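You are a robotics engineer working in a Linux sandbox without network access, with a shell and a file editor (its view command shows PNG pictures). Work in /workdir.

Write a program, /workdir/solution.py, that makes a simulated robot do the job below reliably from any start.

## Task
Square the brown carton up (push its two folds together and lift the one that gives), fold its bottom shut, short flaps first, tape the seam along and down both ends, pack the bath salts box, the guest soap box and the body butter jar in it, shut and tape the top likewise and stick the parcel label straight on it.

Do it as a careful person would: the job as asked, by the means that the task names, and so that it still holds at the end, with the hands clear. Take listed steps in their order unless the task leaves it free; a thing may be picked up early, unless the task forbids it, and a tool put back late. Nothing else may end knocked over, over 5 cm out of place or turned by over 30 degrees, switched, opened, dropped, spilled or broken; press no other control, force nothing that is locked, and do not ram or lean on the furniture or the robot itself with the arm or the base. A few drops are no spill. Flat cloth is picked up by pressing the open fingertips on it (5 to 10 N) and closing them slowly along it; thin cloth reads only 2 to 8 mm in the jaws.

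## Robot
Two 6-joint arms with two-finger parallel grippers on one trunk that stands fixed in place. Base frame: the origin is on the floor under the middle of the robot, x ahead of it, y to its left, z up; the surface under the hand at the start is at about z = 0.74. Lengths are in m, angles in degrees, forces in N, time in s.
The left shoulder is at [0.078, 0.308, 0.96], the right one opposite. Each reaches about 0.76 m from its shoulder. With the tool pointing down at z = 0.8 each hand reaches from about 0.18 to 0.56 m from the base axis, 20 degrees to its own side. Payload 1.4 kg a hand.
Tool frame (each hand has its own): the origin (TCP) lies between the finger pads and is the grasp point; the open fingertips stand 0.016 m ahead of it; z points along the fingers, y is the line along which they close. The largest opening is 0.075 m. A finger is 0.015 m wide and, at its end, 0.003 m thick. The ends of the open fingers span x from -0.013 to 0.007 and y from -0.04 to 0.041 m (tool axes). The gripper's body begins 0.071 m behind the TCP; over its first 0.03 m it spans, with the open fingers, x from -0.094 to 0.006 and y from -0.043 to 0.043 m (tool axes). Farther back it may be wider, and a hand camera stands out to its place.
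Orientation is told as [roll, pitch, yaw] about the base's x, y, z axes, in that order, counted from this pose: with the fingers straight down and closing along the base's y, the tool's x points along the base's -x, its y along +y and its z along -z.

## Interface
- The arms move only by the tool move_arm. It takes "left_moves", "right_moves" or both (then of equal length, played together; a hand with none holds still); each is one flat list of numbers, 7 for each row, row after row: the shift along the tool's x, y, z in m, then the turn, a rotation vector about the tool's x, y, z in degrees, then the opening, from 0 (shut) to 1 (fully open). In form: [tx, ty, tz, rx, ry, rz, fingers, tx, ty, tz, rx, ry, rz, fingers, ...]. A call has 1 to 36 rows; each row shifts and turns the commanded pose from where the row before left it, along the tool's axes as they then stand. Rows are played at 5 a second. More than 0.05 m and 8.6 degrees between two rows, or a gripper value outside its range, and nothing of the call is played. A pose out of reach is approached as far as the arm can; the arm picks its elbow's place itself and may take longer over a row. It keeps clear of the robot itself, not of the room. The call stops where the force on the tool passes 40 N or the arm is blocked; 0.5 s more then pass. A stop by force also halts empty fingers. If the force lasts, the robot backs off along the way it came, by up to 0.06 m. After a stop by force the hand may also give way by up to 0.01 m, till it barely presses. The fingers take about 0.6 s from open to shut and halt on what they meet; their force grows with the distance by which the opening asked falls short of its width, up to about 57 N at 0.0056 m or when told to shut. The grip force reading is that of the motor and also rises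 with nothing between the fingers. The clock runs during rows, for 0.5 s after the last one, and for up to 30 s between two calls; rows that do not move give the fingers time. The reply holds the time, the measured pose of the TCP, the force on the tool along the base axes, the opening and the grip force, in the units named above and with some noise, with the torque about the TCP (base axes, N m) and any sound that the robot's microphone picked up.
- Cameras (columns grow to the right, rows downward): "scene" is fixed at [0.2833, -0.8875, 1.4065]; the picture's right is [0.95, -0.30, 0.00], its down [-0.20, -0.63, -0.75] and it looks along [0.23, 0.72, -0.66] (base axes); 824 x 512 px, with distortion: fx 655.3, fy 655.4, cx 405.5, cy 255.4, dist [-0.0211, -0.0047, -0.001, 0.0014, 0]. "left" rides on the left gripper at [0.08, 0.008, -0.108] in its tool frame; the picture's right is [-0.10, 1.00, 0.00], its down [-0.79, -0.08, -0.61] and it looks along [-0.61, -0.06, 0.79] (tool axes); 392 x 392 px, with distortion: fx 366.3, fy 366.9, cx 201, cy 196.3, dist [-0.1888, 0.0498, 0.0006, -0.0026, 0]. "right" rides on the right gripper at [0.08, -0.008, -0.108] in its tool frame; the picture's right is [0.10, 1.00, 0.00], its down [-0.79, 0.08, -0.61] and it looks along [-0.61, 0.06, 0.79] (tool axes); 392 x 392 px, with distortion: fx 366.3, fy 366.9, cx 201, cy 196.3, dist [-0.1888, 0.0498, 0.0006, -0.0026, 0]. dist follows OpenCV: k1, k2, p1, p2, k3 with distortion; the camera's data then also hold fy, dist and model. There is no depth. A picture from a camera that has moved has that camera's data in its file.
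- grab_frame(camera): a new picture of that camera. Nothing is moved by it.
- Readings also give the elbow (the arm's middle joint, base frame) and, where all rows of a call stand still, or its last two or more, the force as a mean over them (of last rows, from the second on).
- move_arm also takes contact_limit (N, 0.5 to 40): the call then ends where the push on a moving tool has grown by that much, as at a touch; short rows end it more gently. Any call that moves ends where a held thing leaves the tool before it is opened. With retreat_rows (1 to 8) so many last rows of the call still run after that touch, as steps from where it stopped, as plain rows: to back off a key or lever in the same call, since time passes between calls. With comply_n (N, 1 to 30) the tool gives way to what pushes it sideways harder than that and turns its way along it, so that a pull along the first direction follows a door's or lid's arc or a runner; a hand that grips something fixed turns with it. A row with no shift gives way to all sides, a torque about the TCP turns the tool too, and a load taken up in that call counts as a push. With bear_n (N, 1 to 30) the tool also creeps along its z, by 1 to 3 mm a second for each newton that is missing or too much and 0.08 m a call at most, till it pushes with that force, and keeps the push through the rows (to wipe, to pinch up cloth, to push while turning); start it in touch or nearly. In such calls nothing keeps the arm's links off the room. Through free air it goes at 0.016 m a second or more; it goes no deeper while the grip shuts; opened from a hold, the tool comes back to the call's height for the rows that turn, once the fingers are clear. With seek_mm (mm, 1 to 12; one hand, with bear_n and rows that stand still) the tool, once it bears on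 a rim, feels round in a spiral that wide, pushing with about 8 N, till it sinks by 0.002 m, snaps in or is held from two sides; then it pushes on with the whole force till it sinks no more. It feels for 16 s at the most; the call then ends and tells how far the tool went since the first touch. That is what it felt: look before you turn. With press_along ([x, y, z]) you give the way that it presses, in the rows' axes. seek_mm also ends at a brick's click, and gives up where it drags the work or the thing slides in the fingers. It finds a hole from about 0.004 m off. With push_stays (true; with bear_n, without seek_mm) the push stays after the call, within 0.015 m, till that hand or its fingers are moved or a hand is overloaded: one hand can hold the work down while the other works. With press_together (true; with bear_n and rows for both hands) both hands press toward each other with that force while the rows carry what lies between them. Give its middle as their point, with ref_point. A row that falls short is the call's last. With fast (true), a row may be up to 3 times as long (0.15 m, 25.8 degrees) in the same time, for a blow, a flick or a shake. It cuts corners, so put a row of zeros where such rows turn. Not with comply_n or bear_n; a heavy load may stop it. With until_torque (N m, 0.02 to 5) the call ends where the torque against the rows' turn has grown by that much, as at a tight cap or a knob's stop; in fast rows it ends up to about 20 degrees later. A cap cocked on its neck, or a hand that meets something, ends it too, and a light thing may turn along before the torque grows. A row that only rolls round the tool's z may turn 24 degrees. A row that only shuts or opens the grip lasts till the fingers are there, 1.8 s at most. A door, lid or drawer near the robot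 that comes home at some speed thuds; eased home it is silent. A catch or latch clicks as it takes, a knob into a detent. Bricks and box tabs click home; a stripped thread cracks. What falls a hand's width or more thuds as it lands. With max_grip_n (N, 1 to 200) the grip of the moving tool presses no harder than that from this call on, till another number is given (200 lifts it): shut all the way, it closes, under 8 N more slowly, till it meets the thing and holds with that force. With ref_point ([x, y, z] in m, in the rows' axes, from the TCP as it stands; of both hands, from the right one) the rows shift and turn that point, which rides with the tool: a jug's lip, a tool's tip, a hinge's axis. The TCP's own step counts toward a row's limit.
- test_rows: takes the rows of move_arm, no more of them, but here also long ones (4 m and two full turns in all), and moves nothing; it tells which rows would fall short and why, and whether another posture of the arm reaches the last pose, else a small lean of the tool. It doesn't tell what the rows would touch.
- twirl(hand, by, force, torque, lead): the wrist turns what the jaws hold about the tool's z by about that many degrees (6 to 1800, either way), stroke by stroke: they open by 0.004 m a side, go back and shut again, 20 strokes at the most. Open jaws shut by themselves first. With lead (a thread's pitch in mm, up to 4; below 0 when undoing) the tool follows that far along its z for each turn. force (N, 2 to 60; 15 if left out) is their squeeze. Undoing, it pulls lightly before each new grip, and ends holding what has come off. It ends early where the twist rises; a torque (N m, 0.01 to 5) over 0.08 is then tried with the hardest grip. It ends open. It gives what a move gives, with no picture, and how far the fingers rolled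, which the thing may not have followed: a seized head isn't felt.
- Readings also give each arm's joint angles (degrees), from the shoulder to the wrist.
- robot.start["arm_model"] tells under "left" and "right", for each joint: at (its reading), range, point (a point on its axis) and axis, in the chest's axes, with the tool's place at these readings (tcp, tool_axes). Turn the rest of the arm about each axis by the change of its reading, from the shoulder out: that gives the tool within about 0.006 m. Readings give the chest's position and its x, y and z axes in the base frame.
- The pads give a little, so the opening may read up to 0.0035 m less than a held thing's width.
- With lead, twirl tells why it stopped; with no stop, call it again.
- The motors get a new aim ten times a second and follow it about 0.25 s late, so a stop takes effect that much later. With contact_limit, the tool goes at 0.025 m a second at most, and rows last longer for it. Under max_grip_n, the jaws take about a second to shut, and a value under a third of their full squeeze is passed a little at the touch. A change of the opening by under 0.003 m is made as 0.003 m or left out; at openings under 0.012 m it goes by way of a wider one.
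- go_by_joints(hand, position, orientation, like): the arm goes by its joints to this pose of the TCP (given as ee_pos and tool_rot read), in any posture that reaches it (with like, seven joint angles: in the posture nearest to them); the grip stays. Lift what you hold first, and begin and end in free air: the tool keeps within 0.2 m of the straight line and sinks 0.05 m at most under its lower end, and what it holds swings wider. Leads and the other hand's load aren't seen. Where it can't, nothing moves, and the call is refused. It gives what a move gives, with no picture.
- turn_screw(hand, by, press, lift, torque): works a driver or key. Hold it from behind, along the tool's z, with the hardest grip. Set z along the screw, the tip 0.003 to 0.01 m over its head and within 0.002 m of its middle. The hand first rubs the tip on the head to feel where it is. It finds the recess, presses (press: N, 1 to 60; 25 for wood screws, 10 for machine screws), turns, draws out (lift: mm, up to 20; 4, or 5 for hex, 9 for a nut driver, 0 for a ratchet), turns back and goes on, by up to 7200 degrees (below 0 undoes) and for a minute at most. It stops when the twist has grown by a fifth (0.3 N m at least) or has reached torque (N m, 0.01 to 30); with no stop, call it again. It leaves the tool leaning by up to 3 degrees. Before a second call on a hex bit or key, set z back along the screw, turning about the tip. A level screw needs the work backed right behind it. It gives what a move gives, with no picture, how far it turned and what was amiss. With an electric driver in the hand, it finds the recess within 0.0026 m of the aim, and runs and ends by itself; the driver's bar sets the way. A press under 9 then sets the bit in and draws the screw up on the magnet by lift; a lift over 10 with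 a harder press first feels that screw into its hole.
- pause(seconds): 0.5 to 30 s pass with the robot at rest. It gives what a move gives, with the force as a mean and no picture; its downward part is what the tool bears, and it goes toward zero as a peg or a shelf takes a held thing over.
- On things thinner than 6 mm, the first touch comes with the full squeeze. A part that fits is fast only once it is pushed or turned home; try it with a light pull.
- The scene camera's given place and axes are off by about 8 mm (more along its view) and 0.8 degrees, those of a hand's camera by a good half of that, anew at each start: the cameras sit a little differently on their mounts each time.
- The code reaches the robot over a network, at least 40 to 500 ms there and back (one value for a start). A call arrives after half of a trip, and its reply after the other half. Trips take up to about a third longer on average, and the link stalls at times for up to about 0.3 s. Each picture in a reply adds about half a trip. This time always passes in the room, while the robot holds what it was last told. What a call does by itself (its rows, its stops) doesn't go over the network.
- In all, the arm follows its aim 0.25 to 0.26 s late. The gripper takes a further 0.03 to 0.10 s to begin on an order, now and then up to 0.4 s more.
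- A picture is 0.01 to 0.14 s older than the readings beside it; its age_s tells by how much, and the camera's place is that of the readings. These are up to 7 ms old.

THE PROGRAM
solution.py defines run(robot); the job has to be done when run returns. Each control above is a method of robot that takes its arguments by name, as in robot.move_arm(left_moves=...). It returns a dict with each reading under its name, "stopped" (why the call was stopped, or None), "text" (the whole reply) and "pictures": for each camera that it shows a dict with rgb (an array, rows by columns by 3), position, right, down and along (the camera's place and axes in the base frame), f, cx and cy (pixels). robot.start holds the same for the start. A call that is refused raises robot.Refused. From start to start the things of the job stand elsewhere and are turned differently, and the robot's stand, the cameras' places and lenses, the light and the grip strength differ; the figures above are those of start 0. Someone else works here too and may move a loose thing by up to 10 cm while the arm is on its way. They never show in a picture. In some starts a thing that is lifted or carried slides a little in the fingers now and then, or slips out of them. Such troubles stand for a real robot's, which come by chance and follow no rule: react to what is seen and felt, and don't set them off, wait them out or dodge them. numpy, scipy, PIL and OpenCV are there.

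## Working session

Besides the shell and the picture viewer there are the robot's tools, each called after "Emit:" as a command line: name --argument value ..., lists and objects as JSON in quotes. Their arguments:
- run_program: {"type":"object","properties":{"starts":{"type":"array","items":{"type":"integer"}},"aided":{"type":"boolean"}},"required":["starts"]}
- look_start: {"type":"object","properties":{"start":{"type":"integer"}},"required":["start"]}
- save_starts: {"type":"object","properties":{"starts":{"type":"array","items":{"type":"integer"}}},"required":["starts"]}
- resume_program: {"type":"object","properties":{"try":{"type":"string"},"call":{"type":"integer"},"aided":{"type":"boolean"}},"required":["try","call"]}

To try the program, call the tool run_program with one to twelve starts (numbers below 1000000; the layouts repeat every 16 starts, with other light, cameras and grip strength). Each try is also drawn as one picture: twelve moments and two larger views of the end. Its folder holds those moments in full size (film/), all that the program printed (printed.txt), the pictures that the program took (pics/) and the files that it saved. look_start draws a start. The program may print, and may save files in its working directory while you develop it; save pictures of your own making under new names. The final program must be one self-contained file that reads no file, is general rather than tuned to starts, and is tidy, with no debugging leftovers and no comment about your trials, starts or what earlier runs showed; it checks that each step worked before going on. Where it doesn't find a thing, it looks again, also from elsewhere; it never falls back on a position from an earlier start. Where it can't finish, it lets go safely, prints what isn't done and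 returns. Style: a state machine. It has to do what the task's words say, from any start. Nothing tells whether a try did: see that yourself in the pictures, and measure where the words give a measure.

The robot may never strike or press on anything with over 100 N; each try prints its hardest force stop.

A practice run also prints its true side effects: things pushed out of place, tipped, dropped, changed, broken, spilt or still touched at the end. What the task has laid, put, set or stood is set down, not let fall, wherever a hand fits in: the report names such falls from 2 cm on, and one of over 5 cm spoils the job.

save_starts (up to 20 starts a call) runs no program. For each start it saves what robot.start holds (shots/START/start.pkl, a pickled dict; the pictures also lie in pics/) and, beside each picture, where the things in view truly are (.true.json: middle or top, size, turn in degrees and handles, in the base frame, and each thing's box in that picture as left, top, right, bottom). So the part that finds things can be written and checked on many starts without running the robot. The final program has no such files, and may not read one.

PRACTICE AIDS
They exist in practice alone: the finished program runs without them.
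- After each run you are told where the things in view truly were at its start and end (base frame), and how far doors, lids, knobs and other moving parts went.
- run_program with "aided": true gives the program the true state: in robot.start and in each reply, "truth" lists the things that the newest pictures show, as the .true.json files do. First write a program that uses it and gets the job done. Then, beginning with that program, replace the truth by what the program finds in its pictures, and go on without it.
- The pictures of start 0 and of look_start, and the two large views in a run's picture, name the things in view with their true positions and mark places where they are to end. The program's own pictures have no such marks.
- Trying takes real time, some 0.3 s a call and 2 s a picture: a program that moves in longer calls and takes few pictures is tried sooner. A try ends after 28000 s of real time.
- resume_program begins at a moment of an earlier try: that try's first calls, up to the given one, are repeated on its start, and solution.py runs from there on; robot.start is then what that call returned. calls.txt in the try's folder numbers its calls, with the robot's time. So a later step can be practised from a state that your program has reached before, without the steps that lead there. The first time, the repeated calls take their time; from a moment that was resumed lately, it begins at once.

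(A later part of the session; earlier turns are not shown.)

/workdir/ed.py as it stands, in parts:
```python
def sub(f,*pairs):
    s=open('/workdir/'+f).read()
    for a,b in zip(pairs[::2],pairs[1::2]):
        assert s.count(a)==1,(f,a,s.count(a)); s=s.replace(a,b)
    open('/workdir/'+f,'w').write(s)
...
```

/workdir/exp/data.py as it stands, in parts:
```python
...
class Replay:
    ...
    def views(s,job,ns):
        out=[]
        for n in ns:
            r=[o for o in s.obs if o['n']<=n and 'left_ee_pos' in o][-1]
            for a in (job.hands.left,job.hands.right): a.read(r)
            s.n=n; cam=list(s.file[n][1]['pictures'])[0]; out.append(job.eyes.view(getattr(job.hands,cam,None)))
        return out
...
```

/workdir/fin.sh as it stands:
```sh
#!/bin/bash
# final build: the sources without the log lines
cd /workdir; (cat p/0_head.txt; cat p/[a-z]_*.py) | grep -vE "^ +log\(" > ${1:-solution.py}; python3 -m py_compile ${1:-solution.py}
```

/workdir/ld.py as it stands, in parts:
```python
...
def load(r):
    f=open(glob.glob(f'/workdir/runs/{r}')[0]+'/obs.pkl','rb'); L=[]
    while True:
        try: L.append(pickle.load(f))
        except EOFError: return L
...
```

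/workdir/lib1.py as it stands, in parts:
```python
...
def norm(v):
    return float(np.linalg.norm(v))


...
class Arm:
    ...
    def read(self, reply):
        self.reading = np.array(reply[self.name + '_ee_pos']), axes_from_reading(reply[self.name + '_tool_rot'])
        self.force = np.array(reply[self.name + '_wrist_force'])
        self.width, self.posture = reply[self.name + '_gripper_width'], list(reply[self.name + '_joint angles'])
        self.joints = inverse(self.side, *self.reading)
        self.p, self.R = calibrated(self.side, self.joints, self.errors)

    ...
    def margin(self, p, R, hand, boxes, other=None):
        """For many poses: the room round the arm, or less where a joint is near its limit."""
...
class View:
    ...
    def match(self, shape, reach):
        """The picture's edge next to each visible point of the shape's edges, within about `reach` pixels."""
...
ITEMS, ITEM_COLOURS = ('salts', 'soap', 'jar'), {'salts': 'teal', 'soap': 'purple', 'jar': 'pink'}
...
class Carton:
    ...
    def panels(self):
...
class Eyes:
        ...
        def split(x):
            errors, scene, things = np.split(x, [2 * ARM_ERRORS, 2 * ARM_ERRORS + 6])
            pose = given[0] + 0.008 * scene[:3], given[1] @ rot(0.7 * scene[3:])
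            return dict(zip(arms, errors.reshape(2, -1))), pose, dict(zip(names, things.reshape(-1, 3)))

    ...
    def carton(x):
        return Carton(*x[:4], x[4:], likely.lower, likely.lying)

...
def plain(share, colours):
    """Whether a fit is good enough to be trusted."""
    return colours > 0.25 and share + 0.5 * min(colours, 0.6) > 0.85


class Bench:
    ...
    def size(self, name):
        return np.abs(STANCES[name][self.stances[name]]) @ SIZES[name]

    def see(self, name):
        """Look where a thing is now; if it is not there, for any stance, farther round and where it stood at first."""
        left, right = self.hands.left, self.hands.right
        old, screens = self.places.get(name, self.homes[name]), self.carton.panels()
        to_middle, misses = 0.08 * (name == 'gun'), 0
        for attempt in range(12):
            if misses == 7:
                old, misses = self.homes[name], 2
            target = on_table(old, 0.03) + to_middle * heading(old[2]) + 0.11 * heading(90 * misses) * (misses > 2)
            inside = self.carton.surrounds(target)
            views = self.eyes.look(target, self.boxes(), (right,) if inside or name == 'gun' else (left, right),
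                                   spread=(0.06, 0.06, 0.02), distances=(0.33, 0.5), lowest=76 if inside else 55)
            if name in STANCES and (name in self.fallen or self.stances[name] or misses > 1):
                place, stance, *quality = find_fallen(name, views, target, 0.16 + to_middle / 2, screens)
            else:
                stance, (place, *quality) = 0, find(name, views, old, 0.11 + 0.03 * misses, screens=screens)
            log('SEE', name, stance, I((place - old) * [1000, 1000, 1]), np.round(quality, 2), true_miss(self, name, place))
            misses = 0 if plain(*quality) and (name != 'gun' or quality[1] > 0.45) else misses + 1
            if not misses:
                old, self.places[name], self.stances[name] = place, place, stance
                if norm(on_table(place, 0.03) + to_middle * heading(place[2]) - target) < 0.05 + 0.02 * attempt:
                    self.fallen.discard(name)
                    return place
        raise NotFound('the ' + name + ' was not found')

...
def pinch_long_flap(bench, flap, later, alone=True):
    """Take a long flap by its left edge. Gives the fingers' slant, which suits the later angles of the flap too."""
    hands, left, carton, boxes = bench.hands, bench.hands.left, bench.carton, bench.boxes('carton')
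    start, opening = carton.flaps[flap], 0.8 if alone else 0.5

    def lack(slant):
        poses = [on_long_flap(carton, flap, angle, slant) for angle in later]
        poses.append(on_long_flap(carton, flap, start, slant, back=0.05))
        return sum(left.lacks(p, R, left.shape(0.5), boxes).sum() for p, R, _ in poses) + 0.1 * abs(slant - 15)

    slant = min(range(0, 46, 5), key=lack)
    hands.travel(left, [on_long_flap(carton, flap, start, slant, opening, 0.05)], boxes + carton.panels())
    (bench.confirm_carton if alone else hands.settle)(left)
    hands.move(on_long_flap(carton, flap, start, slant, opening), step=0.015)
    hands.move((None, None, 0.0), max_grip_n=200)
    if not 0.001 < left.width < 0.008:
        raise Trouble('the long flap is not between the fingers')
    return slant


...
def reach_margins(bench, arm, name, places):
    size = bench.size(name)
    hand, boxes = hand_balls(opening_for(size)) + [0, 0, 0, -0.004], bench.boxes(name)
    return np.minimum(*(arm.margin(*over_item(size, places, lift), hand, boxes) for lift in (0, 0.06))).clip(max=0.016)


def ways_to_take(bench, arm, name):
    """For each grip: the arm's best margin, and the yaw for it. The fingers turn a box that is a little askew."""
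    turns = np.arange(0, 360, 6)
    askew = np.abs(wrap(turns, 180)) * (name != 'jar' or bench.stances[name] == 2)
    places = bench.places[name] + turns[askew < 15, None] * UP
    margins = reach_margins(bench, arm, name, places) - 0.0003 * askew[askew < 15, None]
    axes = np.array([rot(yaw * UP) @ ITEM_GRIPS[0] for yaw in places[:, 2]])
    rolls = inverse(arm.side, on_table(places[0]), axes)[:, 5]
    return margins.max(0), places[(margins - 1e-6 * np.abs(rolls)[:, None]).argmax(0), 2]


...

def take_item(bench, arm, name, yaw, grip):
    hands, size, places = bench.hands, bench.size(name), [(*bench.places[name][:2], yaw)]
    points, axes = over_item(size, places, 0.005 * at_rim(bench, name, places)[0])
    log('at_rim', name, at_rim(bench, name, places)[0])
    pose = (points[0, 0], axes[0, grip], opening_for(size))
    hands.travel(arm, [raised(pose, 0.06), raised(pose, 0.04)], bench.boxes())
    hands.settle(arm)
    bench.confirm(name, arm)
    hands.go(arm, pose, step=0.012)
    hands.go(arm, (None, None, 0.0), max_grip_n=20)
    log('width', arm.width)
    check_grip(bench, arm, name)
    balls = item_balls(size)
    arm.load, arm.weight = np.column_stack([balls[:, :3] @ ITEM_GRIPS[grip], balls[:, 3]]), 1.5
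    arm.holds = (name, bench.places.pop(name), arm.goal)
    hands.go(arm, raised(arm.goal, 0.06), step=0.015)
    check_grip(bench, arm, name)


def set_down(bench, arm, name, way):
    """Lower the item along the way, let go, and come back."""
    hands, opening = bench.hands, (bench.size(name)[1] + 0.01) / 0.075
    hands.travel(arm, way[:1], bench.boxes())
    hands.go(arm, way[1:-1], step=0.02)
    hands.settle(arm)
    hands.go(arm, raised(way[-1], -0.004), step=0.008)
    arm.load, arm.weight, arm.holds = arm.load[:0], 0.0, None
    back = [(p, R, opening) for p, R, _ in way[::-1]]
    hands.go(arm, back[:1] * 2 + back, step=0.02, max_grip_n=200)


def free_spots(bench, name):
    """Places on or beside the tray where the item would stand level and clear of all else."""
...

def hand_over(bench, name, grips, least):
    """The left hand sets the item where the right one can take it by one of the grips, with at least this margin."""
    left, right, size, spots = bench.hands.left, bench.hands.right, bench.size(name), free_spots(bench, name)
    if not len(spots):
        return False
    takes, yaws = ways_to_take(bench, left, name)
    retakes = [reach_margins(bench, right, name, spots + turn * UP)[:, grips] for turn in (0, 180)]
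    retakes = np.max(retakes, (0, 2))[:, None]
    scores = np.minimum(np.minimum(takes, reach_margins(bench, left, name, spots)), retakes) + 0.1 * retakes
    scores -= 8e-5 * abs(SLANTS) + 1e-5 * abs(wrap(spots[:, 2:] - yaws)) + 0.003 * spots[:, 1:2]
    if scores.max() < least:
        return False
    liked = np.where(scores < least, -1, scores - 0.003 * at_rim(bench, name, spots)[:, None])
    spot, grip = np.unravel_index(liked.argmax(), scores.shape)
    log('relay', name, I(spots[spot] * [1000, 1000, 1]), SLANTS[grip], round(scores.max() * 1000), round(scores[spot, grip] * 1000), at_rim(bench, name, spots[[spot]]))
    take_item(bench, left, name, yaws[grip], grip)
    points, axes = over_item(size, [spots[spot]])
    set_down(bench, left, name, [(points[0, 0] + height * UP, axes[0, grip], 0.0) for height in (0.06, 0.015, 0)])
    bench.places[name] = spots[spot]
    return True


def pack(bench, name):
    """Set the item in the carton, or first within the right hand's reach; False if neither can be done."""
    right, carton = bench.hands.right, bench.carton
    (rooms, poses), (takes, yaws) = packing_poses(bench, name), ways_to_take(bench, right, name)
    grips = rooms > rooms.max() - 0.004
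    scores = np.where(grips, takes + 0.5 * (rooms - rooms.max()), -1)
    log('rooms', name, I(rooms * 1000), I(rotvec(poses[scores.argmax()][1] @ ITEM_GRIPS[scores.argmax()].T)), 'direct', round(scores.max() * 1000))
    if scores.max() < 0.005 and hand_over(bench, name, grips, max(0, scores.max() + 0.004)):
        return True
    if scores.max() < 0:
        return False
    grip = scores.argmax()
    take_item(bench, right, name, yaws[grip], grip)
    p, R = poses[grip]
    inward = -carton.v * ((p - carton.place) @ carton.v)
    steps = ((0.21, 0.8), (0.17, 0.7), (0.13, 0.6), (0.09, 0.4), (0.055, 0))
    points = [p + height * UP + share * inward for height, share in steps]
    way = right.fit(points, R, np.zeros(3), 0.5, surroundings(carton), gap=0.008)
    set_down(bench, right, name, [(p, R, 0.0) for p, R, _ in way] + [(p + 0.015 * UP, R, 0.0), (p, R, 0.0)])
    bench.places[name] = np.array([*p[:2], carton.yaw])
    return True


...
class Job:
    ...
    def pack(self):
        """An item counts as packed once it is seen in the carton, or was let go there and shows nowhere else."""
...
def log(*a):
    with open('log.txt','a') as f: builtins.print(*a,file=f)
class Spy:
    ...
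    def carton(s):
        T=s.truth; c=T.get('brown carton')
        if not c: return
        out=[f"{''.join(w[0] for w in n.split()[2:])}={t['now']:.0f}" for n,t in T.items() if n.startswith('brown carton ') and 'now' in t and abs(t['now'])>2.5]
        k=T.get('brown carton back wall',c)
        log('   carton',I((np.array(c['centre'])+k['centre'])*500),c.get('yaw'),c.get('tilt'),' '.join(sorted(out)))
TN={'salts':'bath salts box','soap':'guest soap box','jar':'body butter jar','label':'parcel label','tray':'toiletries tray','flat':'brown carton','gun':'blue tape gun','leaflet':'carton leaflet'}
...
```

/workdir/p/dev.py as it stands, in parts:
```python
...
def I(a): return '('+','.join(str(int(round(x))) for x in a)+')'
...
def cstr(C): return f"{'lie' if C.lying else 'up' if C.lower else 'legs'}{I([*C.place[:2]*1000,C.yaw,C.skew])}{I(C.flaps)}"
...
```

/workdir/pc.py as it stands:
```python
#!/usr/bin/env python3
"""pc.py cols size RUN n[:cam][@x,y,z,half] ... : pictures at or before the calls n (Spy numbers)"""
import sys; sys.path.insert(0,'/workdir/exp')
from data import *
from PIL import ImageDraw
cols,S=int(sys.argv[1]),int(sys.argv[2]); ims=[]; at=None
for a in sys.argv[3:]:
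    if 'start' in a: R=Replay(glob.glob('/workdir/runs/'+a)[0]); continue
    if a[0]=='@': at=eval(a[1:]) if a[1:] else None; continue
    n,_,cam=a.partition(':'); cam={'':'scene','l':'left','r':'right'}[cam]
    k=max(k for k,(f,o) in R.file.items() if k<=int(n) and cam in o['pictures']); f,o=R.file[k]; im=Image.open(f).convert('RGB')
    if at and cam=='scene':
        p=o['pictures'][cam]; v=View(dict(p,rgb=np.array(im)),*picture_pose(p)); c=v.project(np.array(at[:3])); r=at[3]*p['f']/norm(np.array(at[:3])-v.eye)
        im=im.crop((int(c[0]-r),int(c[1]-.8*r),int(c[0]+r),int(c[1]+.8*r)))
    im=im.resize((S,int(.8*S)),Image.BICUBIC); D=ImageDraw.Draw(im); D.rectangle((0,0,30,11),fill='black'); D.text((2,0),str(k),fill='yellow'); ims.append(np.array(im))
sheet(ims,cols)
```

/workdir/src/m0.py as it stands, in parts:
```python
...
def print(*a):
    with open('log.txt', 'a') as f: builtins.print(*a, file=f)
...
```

```bash
cd /workdir && cat > exp/d78.py <<'EOF'
from data import *
R=Replay('/workdir/runs/127_start78')
for m in ('0652','0736','0796'):
    job=R.job('/workdir/runs/127_start78/mark_%s-pack.pkl'%m); b=job.bench
    print(cstr(b.carton),{k:I(v*[1000,1000,1]) for k,v in b.places.items()},b.stances,b.size('salts'))
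    for arm in (job.hands.right,job.hands.left):
        t,y=ways_to_take(b,arm,'salts'); print(arm.name,I(t*1000),I(y))
    print(len(free_spots(b,'salts')))
EOF
cd exp; python3 -W ignore d78.py; cd ..; grep -nE "^SEE|^rooms|^relay|PRINT|DROP|^==" runs/127_start78/log.txt | sed -n '/DROP/,$p' | cut -c1-150 | grep -v SEE; grep -n "SIZES\b" -A3 p/e_things.py | head -20; grep -n "^STANCES" -B1 -A6 p/e_things.py
```

```text
up(459,-278,-90,90)(0,0,1,0) {'label': '(675,30,1)', 'tray': '(481,56,91)', 'leaflet': '(726,-283,1)', 'gun': '(357,-657,15)', 'salts': '(539,-89,-9)'} Counter({'salts': 2, 'gun': 0, 'jar': 0, 'soap': 0}) [0.12  0.038 0.052]
right (11,14,14,14,14,-126,-126,-120,-116,-112,-109,-107,-106,-107,-108) (171,171,165,165,165,171,339,339,339,339,339,339,339,339,339)
left (-63,-202,-333,-469,-611,-731,-589,-450,-315,-207,-169,-132,-120,-121,-124) (159,159,159,159,159,-9,339,339,339,345,-3,3,3,3,3)
794
up(459,-328,-89,90)(4,0,1,-1) {'label': '(675,30,1)', 'tray': '(481,56,91)', 'leaflet': '(726,-283,1)', 'gun': '(357,-657,15)', 'salts': '(539,-87,-8)'} Counter({'salts': 2, 'gun': 0, 'jar': 0, 'soap': 0}) [0.12  0.038 0.052]
right (16,16,16,16,16,-129,-126,-120,-116,-112,-109,-107,-106,-107,-108) (172,172,172,172,172,172,340,340,340,340,340,340,340,340,340)
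left (-56,-194,-325,-461,-602,-722,-581,-441,-307,-199,-161,-125,-119,-121,-124) (160,160,160,160,160,-8,340,340,340,346,-2,4,4,4,4)
996
up(460,-328,-89,90)(2,-1,2,-1) {'label': '(675,30,1)', 'tray': '(481,56,91)', 'leaflet': '(726,-283,1)', 'gun': '(357,-657,15)', 'salts': '(540,-88,-8)'} Counter({'salts': 2, 'gun': 0, 'jar': 0, 'soap': 0}) [0.12  0.038 0.052]
right (16,16,16,16,16,-130,-128,-122,-118,-114,-111,-109,-108,-109,-110) (172,172,172,172,172,172,340,340,340,340,340,340,340,340,340)
left (-61,-200,-331,-467,-607,-727,-586,-447,-312,-206,-168,-134,-118,-119,-122) (160,160,160,160,160,-8,340,340,340,346,-8,4,4,4,4)
994
466:DROP salts (506,-58,1021) 15 28
468:PRINT pack: test drop
469:== recover 584 t=1207
477:== judge 592 t=1225
482:== pack 598 t=1235
495:rooms salts (-47,-43,-37,-30,-22,-13,-4,4,9,4,-9,-21,-30,-42,-53) (14,-14,-91) direct -116
496:== judge 622 t=1270
501:== shift 628 t=1281
516:== judge 646 t=1314
521:== pack 652 t=1322
525:rooms salts (-47,-43,-37,-30,-22,-13,-4,4,9,4,-9,-23,-36,-49,-60) (14,-14,-90) direct -117
526:== judge 658 t=1335
531:== shift 664 t=1347
546:== judge 682 t=1380
551:== pack 688 t=1388
558:rooms salts (-47,-43,-37,-30,-22,-13,-4,4,9,4,-9,-23,-37,-49,-61) (14,-14,-89) direct -118
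559:== judge 700 t=1405
564:== pack 706 t=1416
571:rooms salts (-48,-43,-37,-30,-22,-13,-4,4,9,4,-9,-22,-36,-48,-60) (14,-14,-89) direct -114
572:== judge 718 t=1433
577:== pack 724 t=1443
581:rooms salts (-47,-43,-37,-30,-22,-13,-4,4,9,4,-9,-22,-36,-48,-60) (14,-14,-89) direct -116
582:== judge 730 t=1452
587:== pack 736 t=1462
606:rooms salts (-47,-43,-37,-30,-22,-13,-4,4,9,4,-9,-22,-36,-49,-60) (14,-14,-89) direct -118
607:== judge 772 t=1514
612:== pack 778 t=1524
619:rooms salts (-47,-43,-37,-30,-22,-13,-4,4,9,4,-9,-22,-35,-48,-59) (14,-14,-89) direct -118
620:== judge 790 t=1542
625:== pack 796 t=1554
644:rooms salts (-47,-43,-37,-30,-22,-13,-4,4,9,4,-9,-22,-36,-49,-60) (14,-14,-89) direct -108
645:relay salts (441,-104,165) -35 7 7 [False]
659:== give_up 845 t=1645
660:PRINT Not done: shutting and taping the top, putting the tape gun back, sticking the label on, packing the salts
663:== finish 847 t=1650
5:SIZES = {'salts': (0.12, 0.052, 0.038), 'soap': (0.078, 0.05, 0.03), 'jar': (0.05, 0.05, 0.04)}
6-LABEL = (0.114, 0.076)
7-LONG, SHORT, DEEP, FLAP, CARD = 0.24, 0.17, 0.101, 0.086, 0.004
8-FLAT_SKEW, TAPE = 2.2, 0.048
--
31:    size, colour = SIZES[name], ITEM_COLOURS[name]
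32-    length, width, height = size
33-    top, xs, stripes = TRAY_FLOOR + height, length * np.linspace(-0.42, 0.42, 7), width * np.array([-0.43, 0.43])
34-    posts = [(a, (*a[:2], TRAY_FLOOR)) for a, _ in outline(length, width, top)]
--
42:    radius, top = SIZES['jar'][0] / 2, TRAY_FLOOR + SIZES['jar'][2]
43-    return Shape(chain(circle(radius, top)), [Box([0, 0, top - 0.02], yaw, [0.018, 0.018, 0.02]) for yaw in (0, 45)],
44-                 [('white', circle(0.02, top, 10)), ('pink', circle(radius, top - 0.024, 10))])
45-
--
102:    colour, half = ITEM_COLOURS[name], np.divide(SIZES[name], 2)
103-    if name == 'jar':
104-        shell = [circle(0.025, z, 12) for z in (-0.014, -0.004)] + [circle(r, -0.02, 6) for r in (0.008, 0.018)]
105-        return Shape(chain(circle(0.025, 0.02)) + chain(circle(0.025, -0.02)),
209-BODIES = {'gun': gun_shape(True), **{name: item_body(name) for name in ITEMS}}
210:STANCES = {  # how a thing can lie: as it should, upside down, or on an edge
211-    'gun': [rot([0, -pitch, 0]) @ rot([roll, 0, 0]) for roll, pitch in ((0, 0), (180, 4), (-90, 21.4), (90, 6.9))],
212-    **dict.fromkeys(ITEMS, [np.eye(3), rot([180, 0, 0]), rot([90, 0, 0])])}
213-
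214-
```

```bash
cd /workdir && sed -n 1,135p p/e_things.py; grep -n "def find_fallen" -B22 -A22 p/f_eyes.py p/d_vision.py p/e_things.py | cut -d- -f3- | cut -c1-130 | head -70
```

```text
# ---------------------------------------------------------------- what the things look like

TRAY_FLOOR, LABEL_HEIGHT = TABLE + 0.004, TABLE + 0.075
ITEMS, ITEM_COLOURS = ('salts', 'soap', 'jar'), {'salts': 'teal', 'soap': 'purple', 'jar': 'pink'}
SIZES = {'salts': (0.12, 0.052, 0.038), 'soap': (0.078, 0.05, 0.03), 'jar': (0.05, 0.05, 0.04)}
LABEL = (0.114, 0.076)
LONG, SHORT, DEEP, FLAP, CARD = 0.24, 0.17, 0.101, 0.086, 0.004
FLAT_SKEW, TAPE = 2.2, 0.048
SEAM = np.array([(-0.125, 0, -0.035), (-0.125, 0, 0.003), (0.125, 0, 0.003), (0.125, 0, -0.035)])
END_TAPE = np.array([(0.125, 0, -depth) for depth in np.linspace(0.01, 0.035, 6)])
HUB, ROLLER, ROLLER_RADIUS = np.array([0.1244, 0.027, 0]), np.array([0.2303, -0.034, 0]), 0.0125


def chain(points):
    return list(zip(points, points[1:]))


def outline(length, width, z):
    return chain([(length * i / 2, width * j / 2, z) for i, j in ((1, 1), (-1, 1), (-1, -1), (1, -1), (1, 1))])


def circle(radius, z, count=16):
    return np.array([radius * heading(360 * i / count) + z * UP for i in range(count + 1)])


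def dots(xs, ys, z):
    return np.array([(x, y, z) for x in xs for y in ys])


def printed_box(name):
    size, colour = SIZES[name], ITEM_COLOURS[name]
    length, width, height = size
    top, xs, stripes = TRAY_FLOOR + height, length * np.linspace(-0.42, 0.42, 7), width * np.array([-0.43, 0.43])
    posts = [(a, (*a[:2], TRAY_FLOOR)) for a, _ in outline(length, width, top)]
    beyond = np.outer((-1, 1), length / 2 + np.array([0.008, 0.016, 0.024])).ravel()
    return Shape(outline(length, 0.7 * width, top) + posts, [Box([0, 0, top - height / 2], 0, np.divide(size, 2))],
                 [('print', dots(xs, width * np.array([-0.27, 0.27]), top)), (colour, dots(xs, stripes, top))],
                 [(colour, dots(beyond, stripes, top))])


def jar_shape():
    radius, top = SIZES['jar'][0] / 2, TRAY_FLOOR + SIZES['jar'][2]
    return Shape(chain(circle(radius, top)), [Box([0, 0, top - 0.02], yaw, [0.018, 0.018, 0.02]) for yaw in (0, 45)],
                 [('white', circle(0.02, top, 10)), ('pink', circle(radius, top - 0.024, 10))])


def label_shape():
    """The label on its feeder; it overhangs toward -x."""
    return Shape(outline(*LABEL, LABEL_HEIGHT), [Box([0.026, 0, TABLE + 0.036], 0, [0.059, 0.06, 0.036])],
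                 [('white', dots(np.linspace(-0.05, 0.05, 6), (-0.033, 0, 0.033), LABEL_HEIGHT)),
                  ('dark', dots(np.linspace(-0.02, 0.07, 5), (-0.048, 0.048), LABEL_HEIGHT))])


def tray_shape():
    places = np.linspace(-0.09, 0.09, 7)
    return Shape(outline(0.2, 0.21, TABLE + 0.011), [Box([0, 0, TABLE], 0, [0.1, 0.105, 0.004])],
                 [('green', dots(places, places, TRAY_FLOOR))])


def fingers_shape():
    """The open fingers' outline as the hand's camera sees it, in tool axes."""
    line = FINGER + [0, 0.0375, 0]
    return Shape(chain(line) + chain(line * [1, -1, 1]))


def gun_shape(whole):
    """The tape gun from the middle of its handle: its open side, or the whole with the steel plate on the other."""
    along, top = np.linspace(-0.055, 0.055, 20), 0.0267

    def side(z):
        roll = chain(HUB + circle(0.0378, z, 24)) + chain(HUB + circle(0.0542, z, 24))
        return Shape(roll + chain(ROLLER + circle(ROLLER_RADIUS, z, 12)), spots=[('blue', HUB + circle(0.028, z, 10))])

    shape = side(top) + Shape(outline(0.129, 0.017, 0.018) + outline(0.129, 0.017, -0.018),
                              [Box([0, 0, 0], 0, [0.0645, 0.0085, 0.018]), Box(ROLLER, 0, [0.012, 0.012, top]),
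                               *(Box(HUB, yaw, [0.05, 0.021, top]) for yaw in (0, 45, 90, 135))],
                              [('blue', dots(along, [0], 0.018)), ('dark', ROLLER + circle(0.005, top, 4))])
    if not whole:
        return shape
    plate = np.array([(45, -13), (45, 41), (151, 41), (231, -26), (226, -38), (160, -26), (45, -13)]) / 1000
    return shape + side(-top) + Shape(
        chain(np.insert(plate, 2, -0.029, 1)),
        [Box([0.098, 0.009, -0.028], 0, [0.053, 0.032, 0.001]),
         Box([0.178, -0.007, -0.028], -32, [0.055, 0.015, 0.001])],
        [('blue', dots(along, [0], -0.018)), ('blue', dots(along[::2], (-0.0085, 0.0085), 0)),
         ('orange', HUB + circle(0.0542, 0)), ('orange', HUB + circle(0.046, -top)),
         ('print', dots(np.linspace(0.06, 0.16, 6), (-0.005, 0.02), -0.029))])


def gun_hub(place):
    """Where the roll's middle is when the gun lies at this place."""
    return place[:2] + (rot(place[2] * UP) @ HUB)[:2]


def gun_place(x, y, yaw):
    """The place of the gun that has its roll here."""
    return np.array([x, y, yaw]) - rot(yaw * UP) @ HUB


def item_body(name):
    """An item from its middle and from all sides."""
    colour, half = ITEM_COLOURS[name], np.divide(SIZES[name], 2)
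    if name == 'jar':
        shell = [circle(0.025, z, 12) for z in (-0.014, -0.004)] + [circle(r, -0.02, 6) for r in (0.008, 0.018)]
        return Shape(chain(circle(0.025, 0.02)) + chain(circle(0.025, -0.02)),
                     [Box([0, 0, 0], yaw, [0.018, 0.018, 0.02]) for yaw in (0, 45)],
                     [(colour, np.concatenate(shell)), ('white', circle(0.02, 0.02, 10))],
                     [(colour, np.concatenate([circle(0.032, z, 8) for z in (-0.026, 0.012)]))])
    lattice = np.array(list(itertools.product((-1, -0.6, 0, 0.6, 1), repeat=3)))
    rim = (np.abs(lattice) == 1).sum(1)
    faces, lid = lattice[rim == 1], lattice[rim == 1, 2] == 1
    upper, lower = (outline(*2 * half[:2], z) for z in (half[2], -half[2]))
    return Shape(upper + lower + [(a[0], b[0]) for a, b in zip(upper, lower)], [Box([0, 0, 0], 0, half)],
                 [(colour, faces[~lid] * half), ('print', faces[lid] * half * [1, 0.9, 1])],
                 [(colour, lattice[rim > 1] * (half + 0.006))])


def resting_height(name, axes):
    """How far above its support a thing's own origin is when it is turned like this."""
    return -(BODIES[name].edges @ axes[2]).min()


def resting(name, stance):
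    axes = STANCES[name][stance]
    return BODIES[name].moved((TABLE + resting_height(name, axes)) * UP, axes)


def leaflet_shape(lean=27):
    """The leaflet's board, from the middle of its foot; it leans toward +x."""
    board = Shape(outline(0.297, 0.42, 0), [Box([0, 0, -0.06], 0, [0.148, 0.21, 0.06])],
                  [('paper', dots((-0.14, 0.14), np.linspace(-0.2, 0.2, 11), 0)),
                   ('paper', dots(np.linspace(-0.1, 0.1, 5), (-0.203, 0.203), 0))])
    R = rot([0, lean - 90, 0])
    return board.moved(TABLE * UP + 0.1485 * R[:, 0], R)



def showing(views, place, least=0.5):
    """The views that show the table round this place, the clearest first."""
    points = np.array([*place[:2], TABLE + 0.02]) + grid(0.1, 0.05)
    shares = {view: view.lookup(view.free, view.project(points)).mean() for view in views}
    return sorted((view for view in views if shares[view] > least), key=lambda view: -shares[view])


def find(name, views, centre, reach, step=0.006, screens=()):
    """The place of a thing that stands as it should, and how well its edges and colours fit there."""
    yaws = {'jar': [0], 'label': range(-50, 51, 10), 'leaflet': range(-30, 31, 5), 'gun': range(-180, 180, 8),
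            'flat': range(-135, -44, 3)}.get(name, range(0, 180, 5))
    place, *quality = locate(lambda x: SHAPES[name].placed(*x), views, centre, reach, [[yaw] for yaw in yaws],
                             (0.02, 0.02, 10), step, screens)
    if name == 'gun':  # its roll outweighs its handle, so try all ways round the roll
        hub, *quality = locate(lambda x: SHAPES[name].placed(*gun_place(*x)), views, gun_hub(place), 0.004,
                               [[yaw] for yaw in range(-180, 180, 3)], (0.02, 0.02, 10), 0.004, screens)
        place = gun_place(*hub)
    return place, *quality


p/f_eyes.py:174:def find_fallen(name, views, centre, reach, screens=()):
    """The place and the stance of a thing that may lie in any way; an item may also be tilted on the tray's rim."""
    middle, free = (HUB, 0.01) if name == 'gun' else (np.zeros(3), 1)
    middles = [axes @ middle * [1, 1, 0] for axes in STANCES[name]]
    shapes = [resting(name, stance).moved(-middle, np.eye(3)) for stance, middle in enumerate(middles)]

    def make(x):
        tilt = rot([*x[4:6], 0])
        return shapes[round(x[3])].moved((TABLE + x[6]) * UP - TABLE * tilt[:, 2], tilt).placed(*x[:3])

    yaws = range(-180, 180, 6 if name == 'gun' else 10)
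    others = [(yaw, stance, 0, 0, 0) for stance in range(len(shapes)) for yaw in yaws]
    errors = (0.02, 0.02, 10, 1, 8 * free, 8 * free, 0.005 * free)
    x, *quality = locate(make, views, centre, reach, others, errors, 0.008, screens, 10)
    return x[:3] - rot(x[2] * UP) @ middles[round(x[3])], round(x[3]), *quality


def find_carton(views, likely, reach, turns, skews=None):
    """The carton that fits the pictures best of those that stand or lie like the likely one, and how well it does."""
    def carton(x):
        return Carton(*x[:4], x[4:], likely.lower, likely.lying)

    def support(x, seen, flap=None):
```

```bash
cd /workdir && python3 -W ignore pc.py 4 300 127_start78 @0.54,-0.089,0.76,0.09 739 740 741 744 745 746 749 750 2>&1 | tail -3; grep -n "#73[6-9]\|#74\|#75" runs/127_start78/log.txt | head -5
```

```text
28:#75 L(439,117,941)e(0,4,-7)f(1,-1,-3)w75  
588:#737 L(501,96,1038)e(1,1,4)f(4,1,1)w74 up(458,-328,-90,91)(0,0,1,0) t90 z792 
589:#738 R(479,-226,1049)e(-1,-5,2)f(-1,-2,1)w75 up(458,-328,-90,91)(0,0,1,0) t90 z792 
591:#743 L(534,78,974)e(-2,4,-1)f(3,1,1)w74 up(458,-328,-90,91)(0,0,1,0) t90 z792 
592:#744 R(495,-201,1039)e(3,1,2)f(-5,-2,-4)w75 up(458,-328,-90,91)(0,0,1,0) t90 z792 
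```

View /workdir/v/a.png

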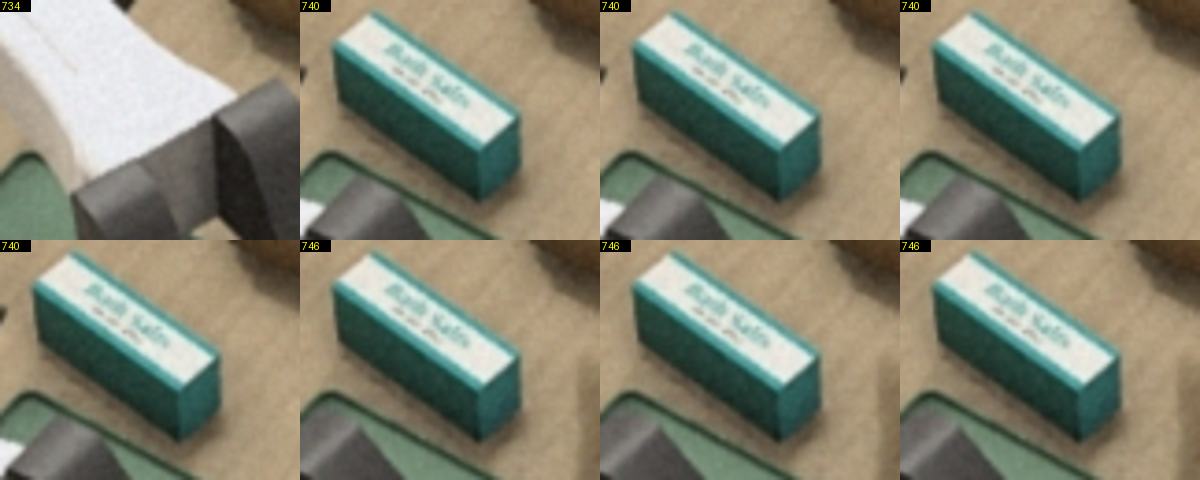

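```bash
cd /workdir && grep -n "RES" runs/127_start78/log.txt; python3 - <<'EOF'
import pickle
o=pickle.load(open('runs/127_start78/obs.pkl','rb'))
for t in o['truth']:
    if t['name'] in('bath salts box','guest soap box'): print(t['name'],t['centre'],t['yaw'])
EOF
python3 -W ignore pc.py 5 260 127_start78 @0.48,0.05,0.76,0.12 6 9 12 15 18 48 51 54 57 60 63 66 69 72 75 2>&1 | tail -3
```

```text
31:RES gun(3,5,2) salts(-9,8,1) soap(-10,6,1) jar(-8,6,0) label(-9,10,1) tray(-9,6,1) leaflet@(726,-283,1) [-0.0081 -0.0011  0.9038]
bath salts box [0.54, 0.05, 0.763] -90.0
guest soap box [0.445, 0.092, 0.759] -90.0
```

View /workdir/v/a.png

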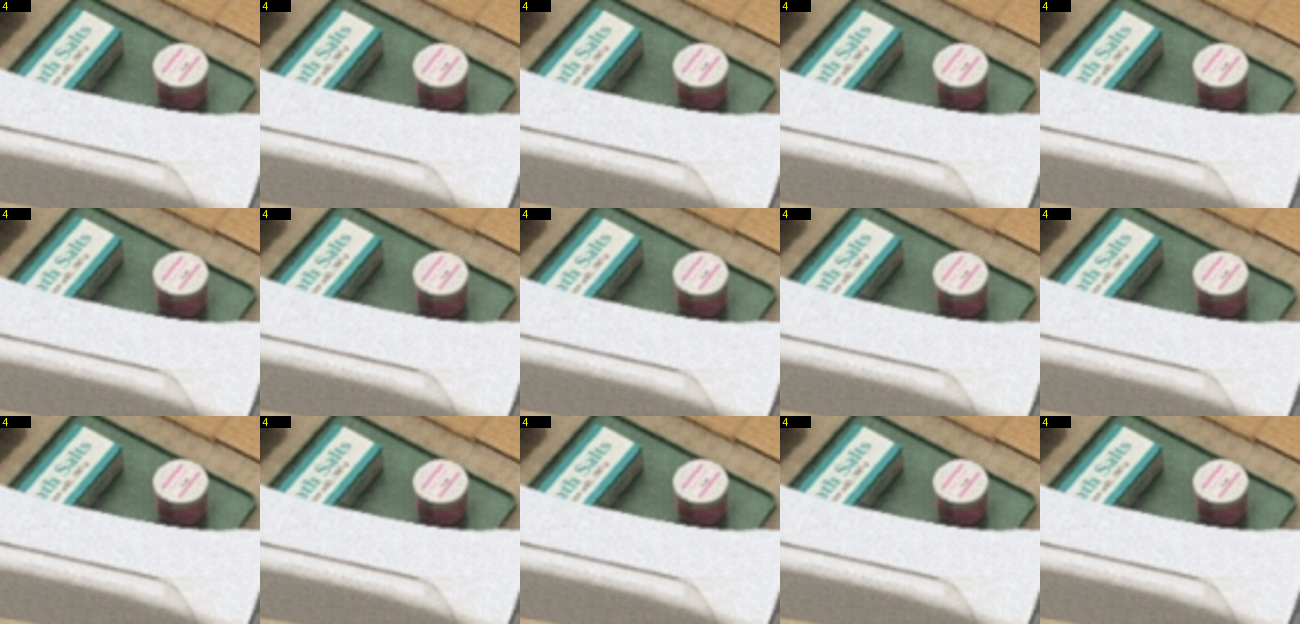

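```bash
cd /workdir && python3 -W ignore pc.py 5 260 127_start78 @0.49,0.06,0.76,0.11 7:r 10:r 13:r 16:r 19:r 50:l 53:l 56:l 59:l 62:l 2>&1 | tail -3
```

```text
(no output)
```

View /workdir/v/a.png

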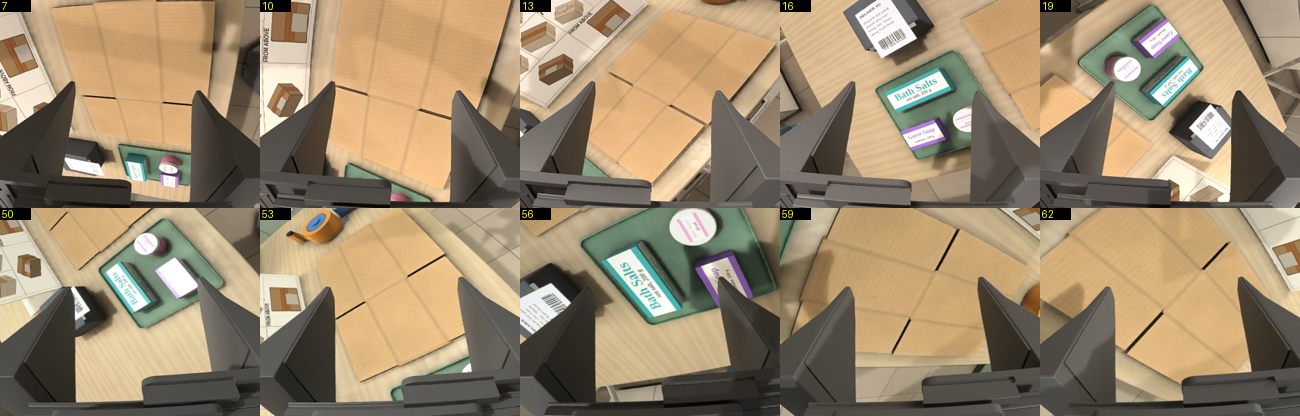

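```bash
cd /workdir && cp lib1.py /tmp/lib_old.py && cat > /tmp/e.py <<'EOF'
from ed import *
sub('p/e_things.py',
"""    faces, lid = lattice[rim == 1], lattice[rim == 1, 2] == 1
""",
"""    faces, lid, sides = lattice[rim == 1], lattice[rim == 1, 2] == 1, np.abs(lattice[rim == 1, 1]) == 1
    coloured = np.vstack([faces[~lid & ~sides], faces[sides & (faces[:, 2] != 0)] * [1, 1, 1.42]])
""",
"[(colour, faces[~lid] * half), ('print'", "[(colour, coloured * half), ('print'")
sub('p/i_flaps.py',
"    slant = min(range(0, 46, 5), key=lack)\n",
"    slant = min(range(0, 46 if alone else 21, 5), key=lack)\n")
sub('p/g_survey.py',
"""            misses = 0 if plain(*quality) and (name != 'gun' or quality[1] > 0.45) else misses + 1
""",
"""            taken = any(norm((place - there)[:2]) < 0.025 for other, there in self.places.items()
                        if other != name and other in ITEMS and name in ITEMS)
            misses = 0 if plain(*quality) and not taken and (name != 'gun' or quality[1] > 0.45) else misses + 1
""")
sub('p/k_pack.py',
'''def hand_over(bench, name, grips, least):
    """The left hand sets the item where the right one can take it by one of the grips, with at least this margin."""
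    left, right, size, spots = bench.hands.left, bench.hands.right, bench.size(name), free_spots(bench, name)
''',
'''def hand_over(bench, arm, name, grips, least):
    """The arm sets the item where the right hand can take it by one of the grips, with at least this margin."""
    right, size, spots = bench.hands.right, bench.size(name), free_spots(bench, name)
''',
"ways_to_take(bench, left, name)","ways_to_take(bench, arm, name)",
"reach_margins(bench, left, name, spots)","reach_margins(bench, arm, name, spots)",
"take_item(bench, left, name,","take_item(bench, arm, name,",
"set_down(bench, left, name,","set_down(bench, arm, name,",
"log('relay', name,","log('relay', arm.name, name,",
"""    if scores.max() < 0.005 and hand_over(bench, name, grips, max(0, scores.max() + 0.004)):
        return True
    if scores.max() < 0:
        return False
""",
"""    if scores.max() < 0.005 and hand_over(bench, bench.hands.left, name, grips, max(0, scores.max() + 0.004)):
        return True
    if scores.max() < 0:
        return hand_over(bench, right, name, grips, 0.003)
""")
EOF
PYTHONPATH=. python3 /tmp/e.py && ./mk.sh "TROUBLES=7" && cat > exp/fall2.py <<'EOF'
from data import *
import importlib.util, re
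sp=importlib.util.spec_from_file_location('old','/tmp/lib_old.py'); old=importlib.util.module_from_spec(sp); sp.loader.exec_module(old)
for d in sorted(glob.glob('/workdir/runs/127*')):
    lines=open(d+'/log.txt').read().split('\n'); R=Replay(d); last=0; mark=None; cnt=0
    for l in lines:
        if l.startswith('#'): last=int(l[1:].split()[0])
        m=re.match(r'== (\w+) (\d+)',l)
        if m: mark='%s/mark_%04d-%s.pkl'%(d,int(m[2]),m[1])
        m=re.match(r'SEE (salts|soap) (\d) .*tilt(\d+)',l)
        if m and (int(m[3])>20 or m[2]!='0') and cnt<4:
            cnt+=1; job=R.job(mark); ns=[n for n in sorted(R.file) if n>last][:3]; V=R.views(job,ns); name=m[1]
            T=[o for o in R.obs if o['n']<=ns[-1] and any(t['name']==TN[name] for t in o.get('truth') or [])][-1]['truth']; c=[t for t in T if t['name']==TN[name]][0]['centre']
            out=[]
            for f in (old.find_fallen,find_fallen):
                p,s,*q=f(name,V,np.array(c),.16,job.bench.carton.panels()); out.append(f'{s} {I((p[:2]-c[:2])*1000)} {np.round(q,2)}')
            print(d[-2:],l[:70],'|',*out)
EOF
cd exp && python3 -W ignore fall2.py; cat >> d78.py <<'EOF'
    class Stop(Exception): pass
    def ti(*a): print('take',a[1].name,a[3:]); raise Stop
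    lib1.take_item=ti
    try: print(pack(b,'salts'))
    except Stop: pass
EOF
python3 -W ignore d78.py | grep -E "take|False|True"; tail -3 log.txt
```

```text
69 SEE salts 0 (114,-2,-2) [0.51 0.27] miss(4,4,2) tilt88 | 2 (3,15) [0.92 0.69] 2 (3,15) [0.92 0.62]
69 SEE salts 0 (117,-1,-4) [0.57 0.33] miss(7,5,0) tilt88 | 2 (1,13) [0.98 0.67] 2 (1,13) [0.98 0.61]
69 SEE salts 2 (116,-5,-183) [0.99 0.62] miss(6,1,1) tilt88 | 2 (2,13) [0.99 0.7 ] 2 (2,13) [0.99 0.64]
69 SEE salts 2 (-2,-1,179) [0.98 0.65] miss(4,0,0) tilt88 | 2 (1,12) [0.98 0.65] 2 (1,12) [0.98 0.59]
72 SEE salts 0 (12,69,-98) [0.43 0.15] miss(-97,341,80) tilt90 | 2 (-96,40) [0. 0.] 2 (-96,40) [0. 0.]
72 SEE salts 0 (-101,-132,24) [0.36 0.  ] miss(-210,141,22) tilt90 | 2 (-63,90) [0.65 0.  ] 2 (-159,41) [0.14 0.  ]
72 SEE salts 2 (-27,10,-189) [0.59 0.03] miss(-136,282,-11) tilt90 | 2 (-98,47) [0.58 0.  ] 2 (-98,47) [0.58 0.  ]
72 SEE salts 0 (-18,17,-9) [0.37 0.15] miss(-127,290,-11) tilt90 | 2 (7,-8) [0.77 0.71] 2 (9,-4) [0.91 0.53]
73 SEE salts 0 (104,15,-22) [0.6  0.38] miss(219,230,-24) tilt90 | 2 (-70,4) [0.25 1.  ] 2 (-70,4) [0.25 1.  ]
73 SEE salts 0 (100,1,-24) [0.49 0.39] miss(214,216,-26) tilt90 | 2 (-66,41) [0.6 1. ] 2 (-66,41) [0.6 1. ]
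73 SEE salts 0 (122,9,-19) [0.65 0.32] miss(237,224,-21) tilt90 | 2 (-61,38) [0.69 1.  ] 2 (-61,38) [0.69 1.  ]
73 SEE salts 2 (-118,-214,-177) [0.57 0.53] miss(-3,1,0) tilt90 | 2 (-17,-1) [0.95 0.92] 2 (-17,-1) [0.95 0.86]
74 SEE soap 0 (111,96,-68) [0.74 0.23] miss(37,316,-5) tilt177 | 1 (2,10) [0.94 0.67] 1 (2,10) [0.88 0.8 ]
74 SEE soap 0 (108,138,-76) [0.96 0.45] miss(33,358,-13) tilt177 | 1 (2,11) [0.98 0.67] 1 (2,11) [0.98 0.8 ]
74 SEE soap 0 (-1,40,1) [0.83 0.5 ] miss(32,397,-13) tilt177 | 1 (0,11) [0.81 0.83] 1 (3,10) [0.9 0.8]
74 SEE soap 0 (-1,9,0) [0.77 0.48] miss(-78,229,63) tilt177 | 1 (3,10) [0.95 0.78] 1 (3,11) [0.93 0.9 ]
76 SEE soap 0 (97,-27,0) [0.74 0.51] miss(-63,-106,87) tilt166 | 1 (-5,-6) [0.95 0.86] 1 (-5,-6) [0.95 0.86]
76 SEE soap 0 (60,110,-87) [0.64 0.54] miss(-3,4,0) tilt166 | 2 (-13,-9) [0.67 0.7 ] 1 (-8,-10) [0.79 0.68]
76 SEE soap 0 (2,-3,0) [0.57 0.36] miss(0,1,0) tilt166 | 1 (-6,-9) [0.81 0.61] 1 (-5,-11) [0.92 0.62]
76 SEE soap 0 (3,-1,7) [0.46 0.51] miss(0,3,7) tilt166 | 1 (-5,-7) [0.7  0.49] 1 (-5,-11) [0.9  0.52]
78 SEE salts 0 (89,-104,52) [0.41 0.12] miss(-3,47,0) tilt90 | 2 (-7,5) [0.94 0.32] 2 (-7,5) [0.94 0.55]
78 SEE salts 0 (-133,-132,-16) [0.56 0.  ] miss(-225,19,-68) tilt90 | 2 (-5,5) [0.97 0.4 ] 2 (-5,5) [0.97 0.7 ]
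78 SEE salts 2 (96,-153,53) [0.97 0.18] miss(4,-3,1) tilt90 | 2 (-2,4) [0.82 0.39] 2 (-3,8) [0.83 0.26]
78 SEE salts 2 (93,-153,-128) [0.92 0.29] miss(1,-3,-1) tilt90 | 2 (-6,5) [0.92 0.29] 2 (-6,5) [0.92 0.5 ]
91 SEE soap 2 (8,-13,-183) [0.94 0.88] miss(0,-2,0) tilt90 | 2 (-9,-8) [0.93 0.93] 2 (-9,-8) [0.93 0.92]
take right (np.float64(165.3610217764517), np.int64(3))
take right (np.float64(171.50981963081838), np.int64(4))
take right (np.float64(171.88714062783382), np.int64(4))
relay right salts (441,-119,180) -15 17 17 [False]
rooms salts (-47,-43,-37,-30,-22,-13,-4,4,9,4,-9,-22,-36,-49,-60) (14,-14,-89) direct -118
relay right salts (441,-119,180) -15 17 17 [False]
```

```bash
cd /workdir && ./fin.sh && python3 exp/lint.py solution.py; wc solution.py; grep -nE "log\(|truth|pickle|open\(" solution.py | head; cp solution.py /workdir/final_v1.py
```

```text
unused globals ['run']
unused in play {'flat'}
unread attributes set()
long []
  2558  16261 129515 solution.py
637:        return np.where(shows, np.log(red / blue), np.nan)
```

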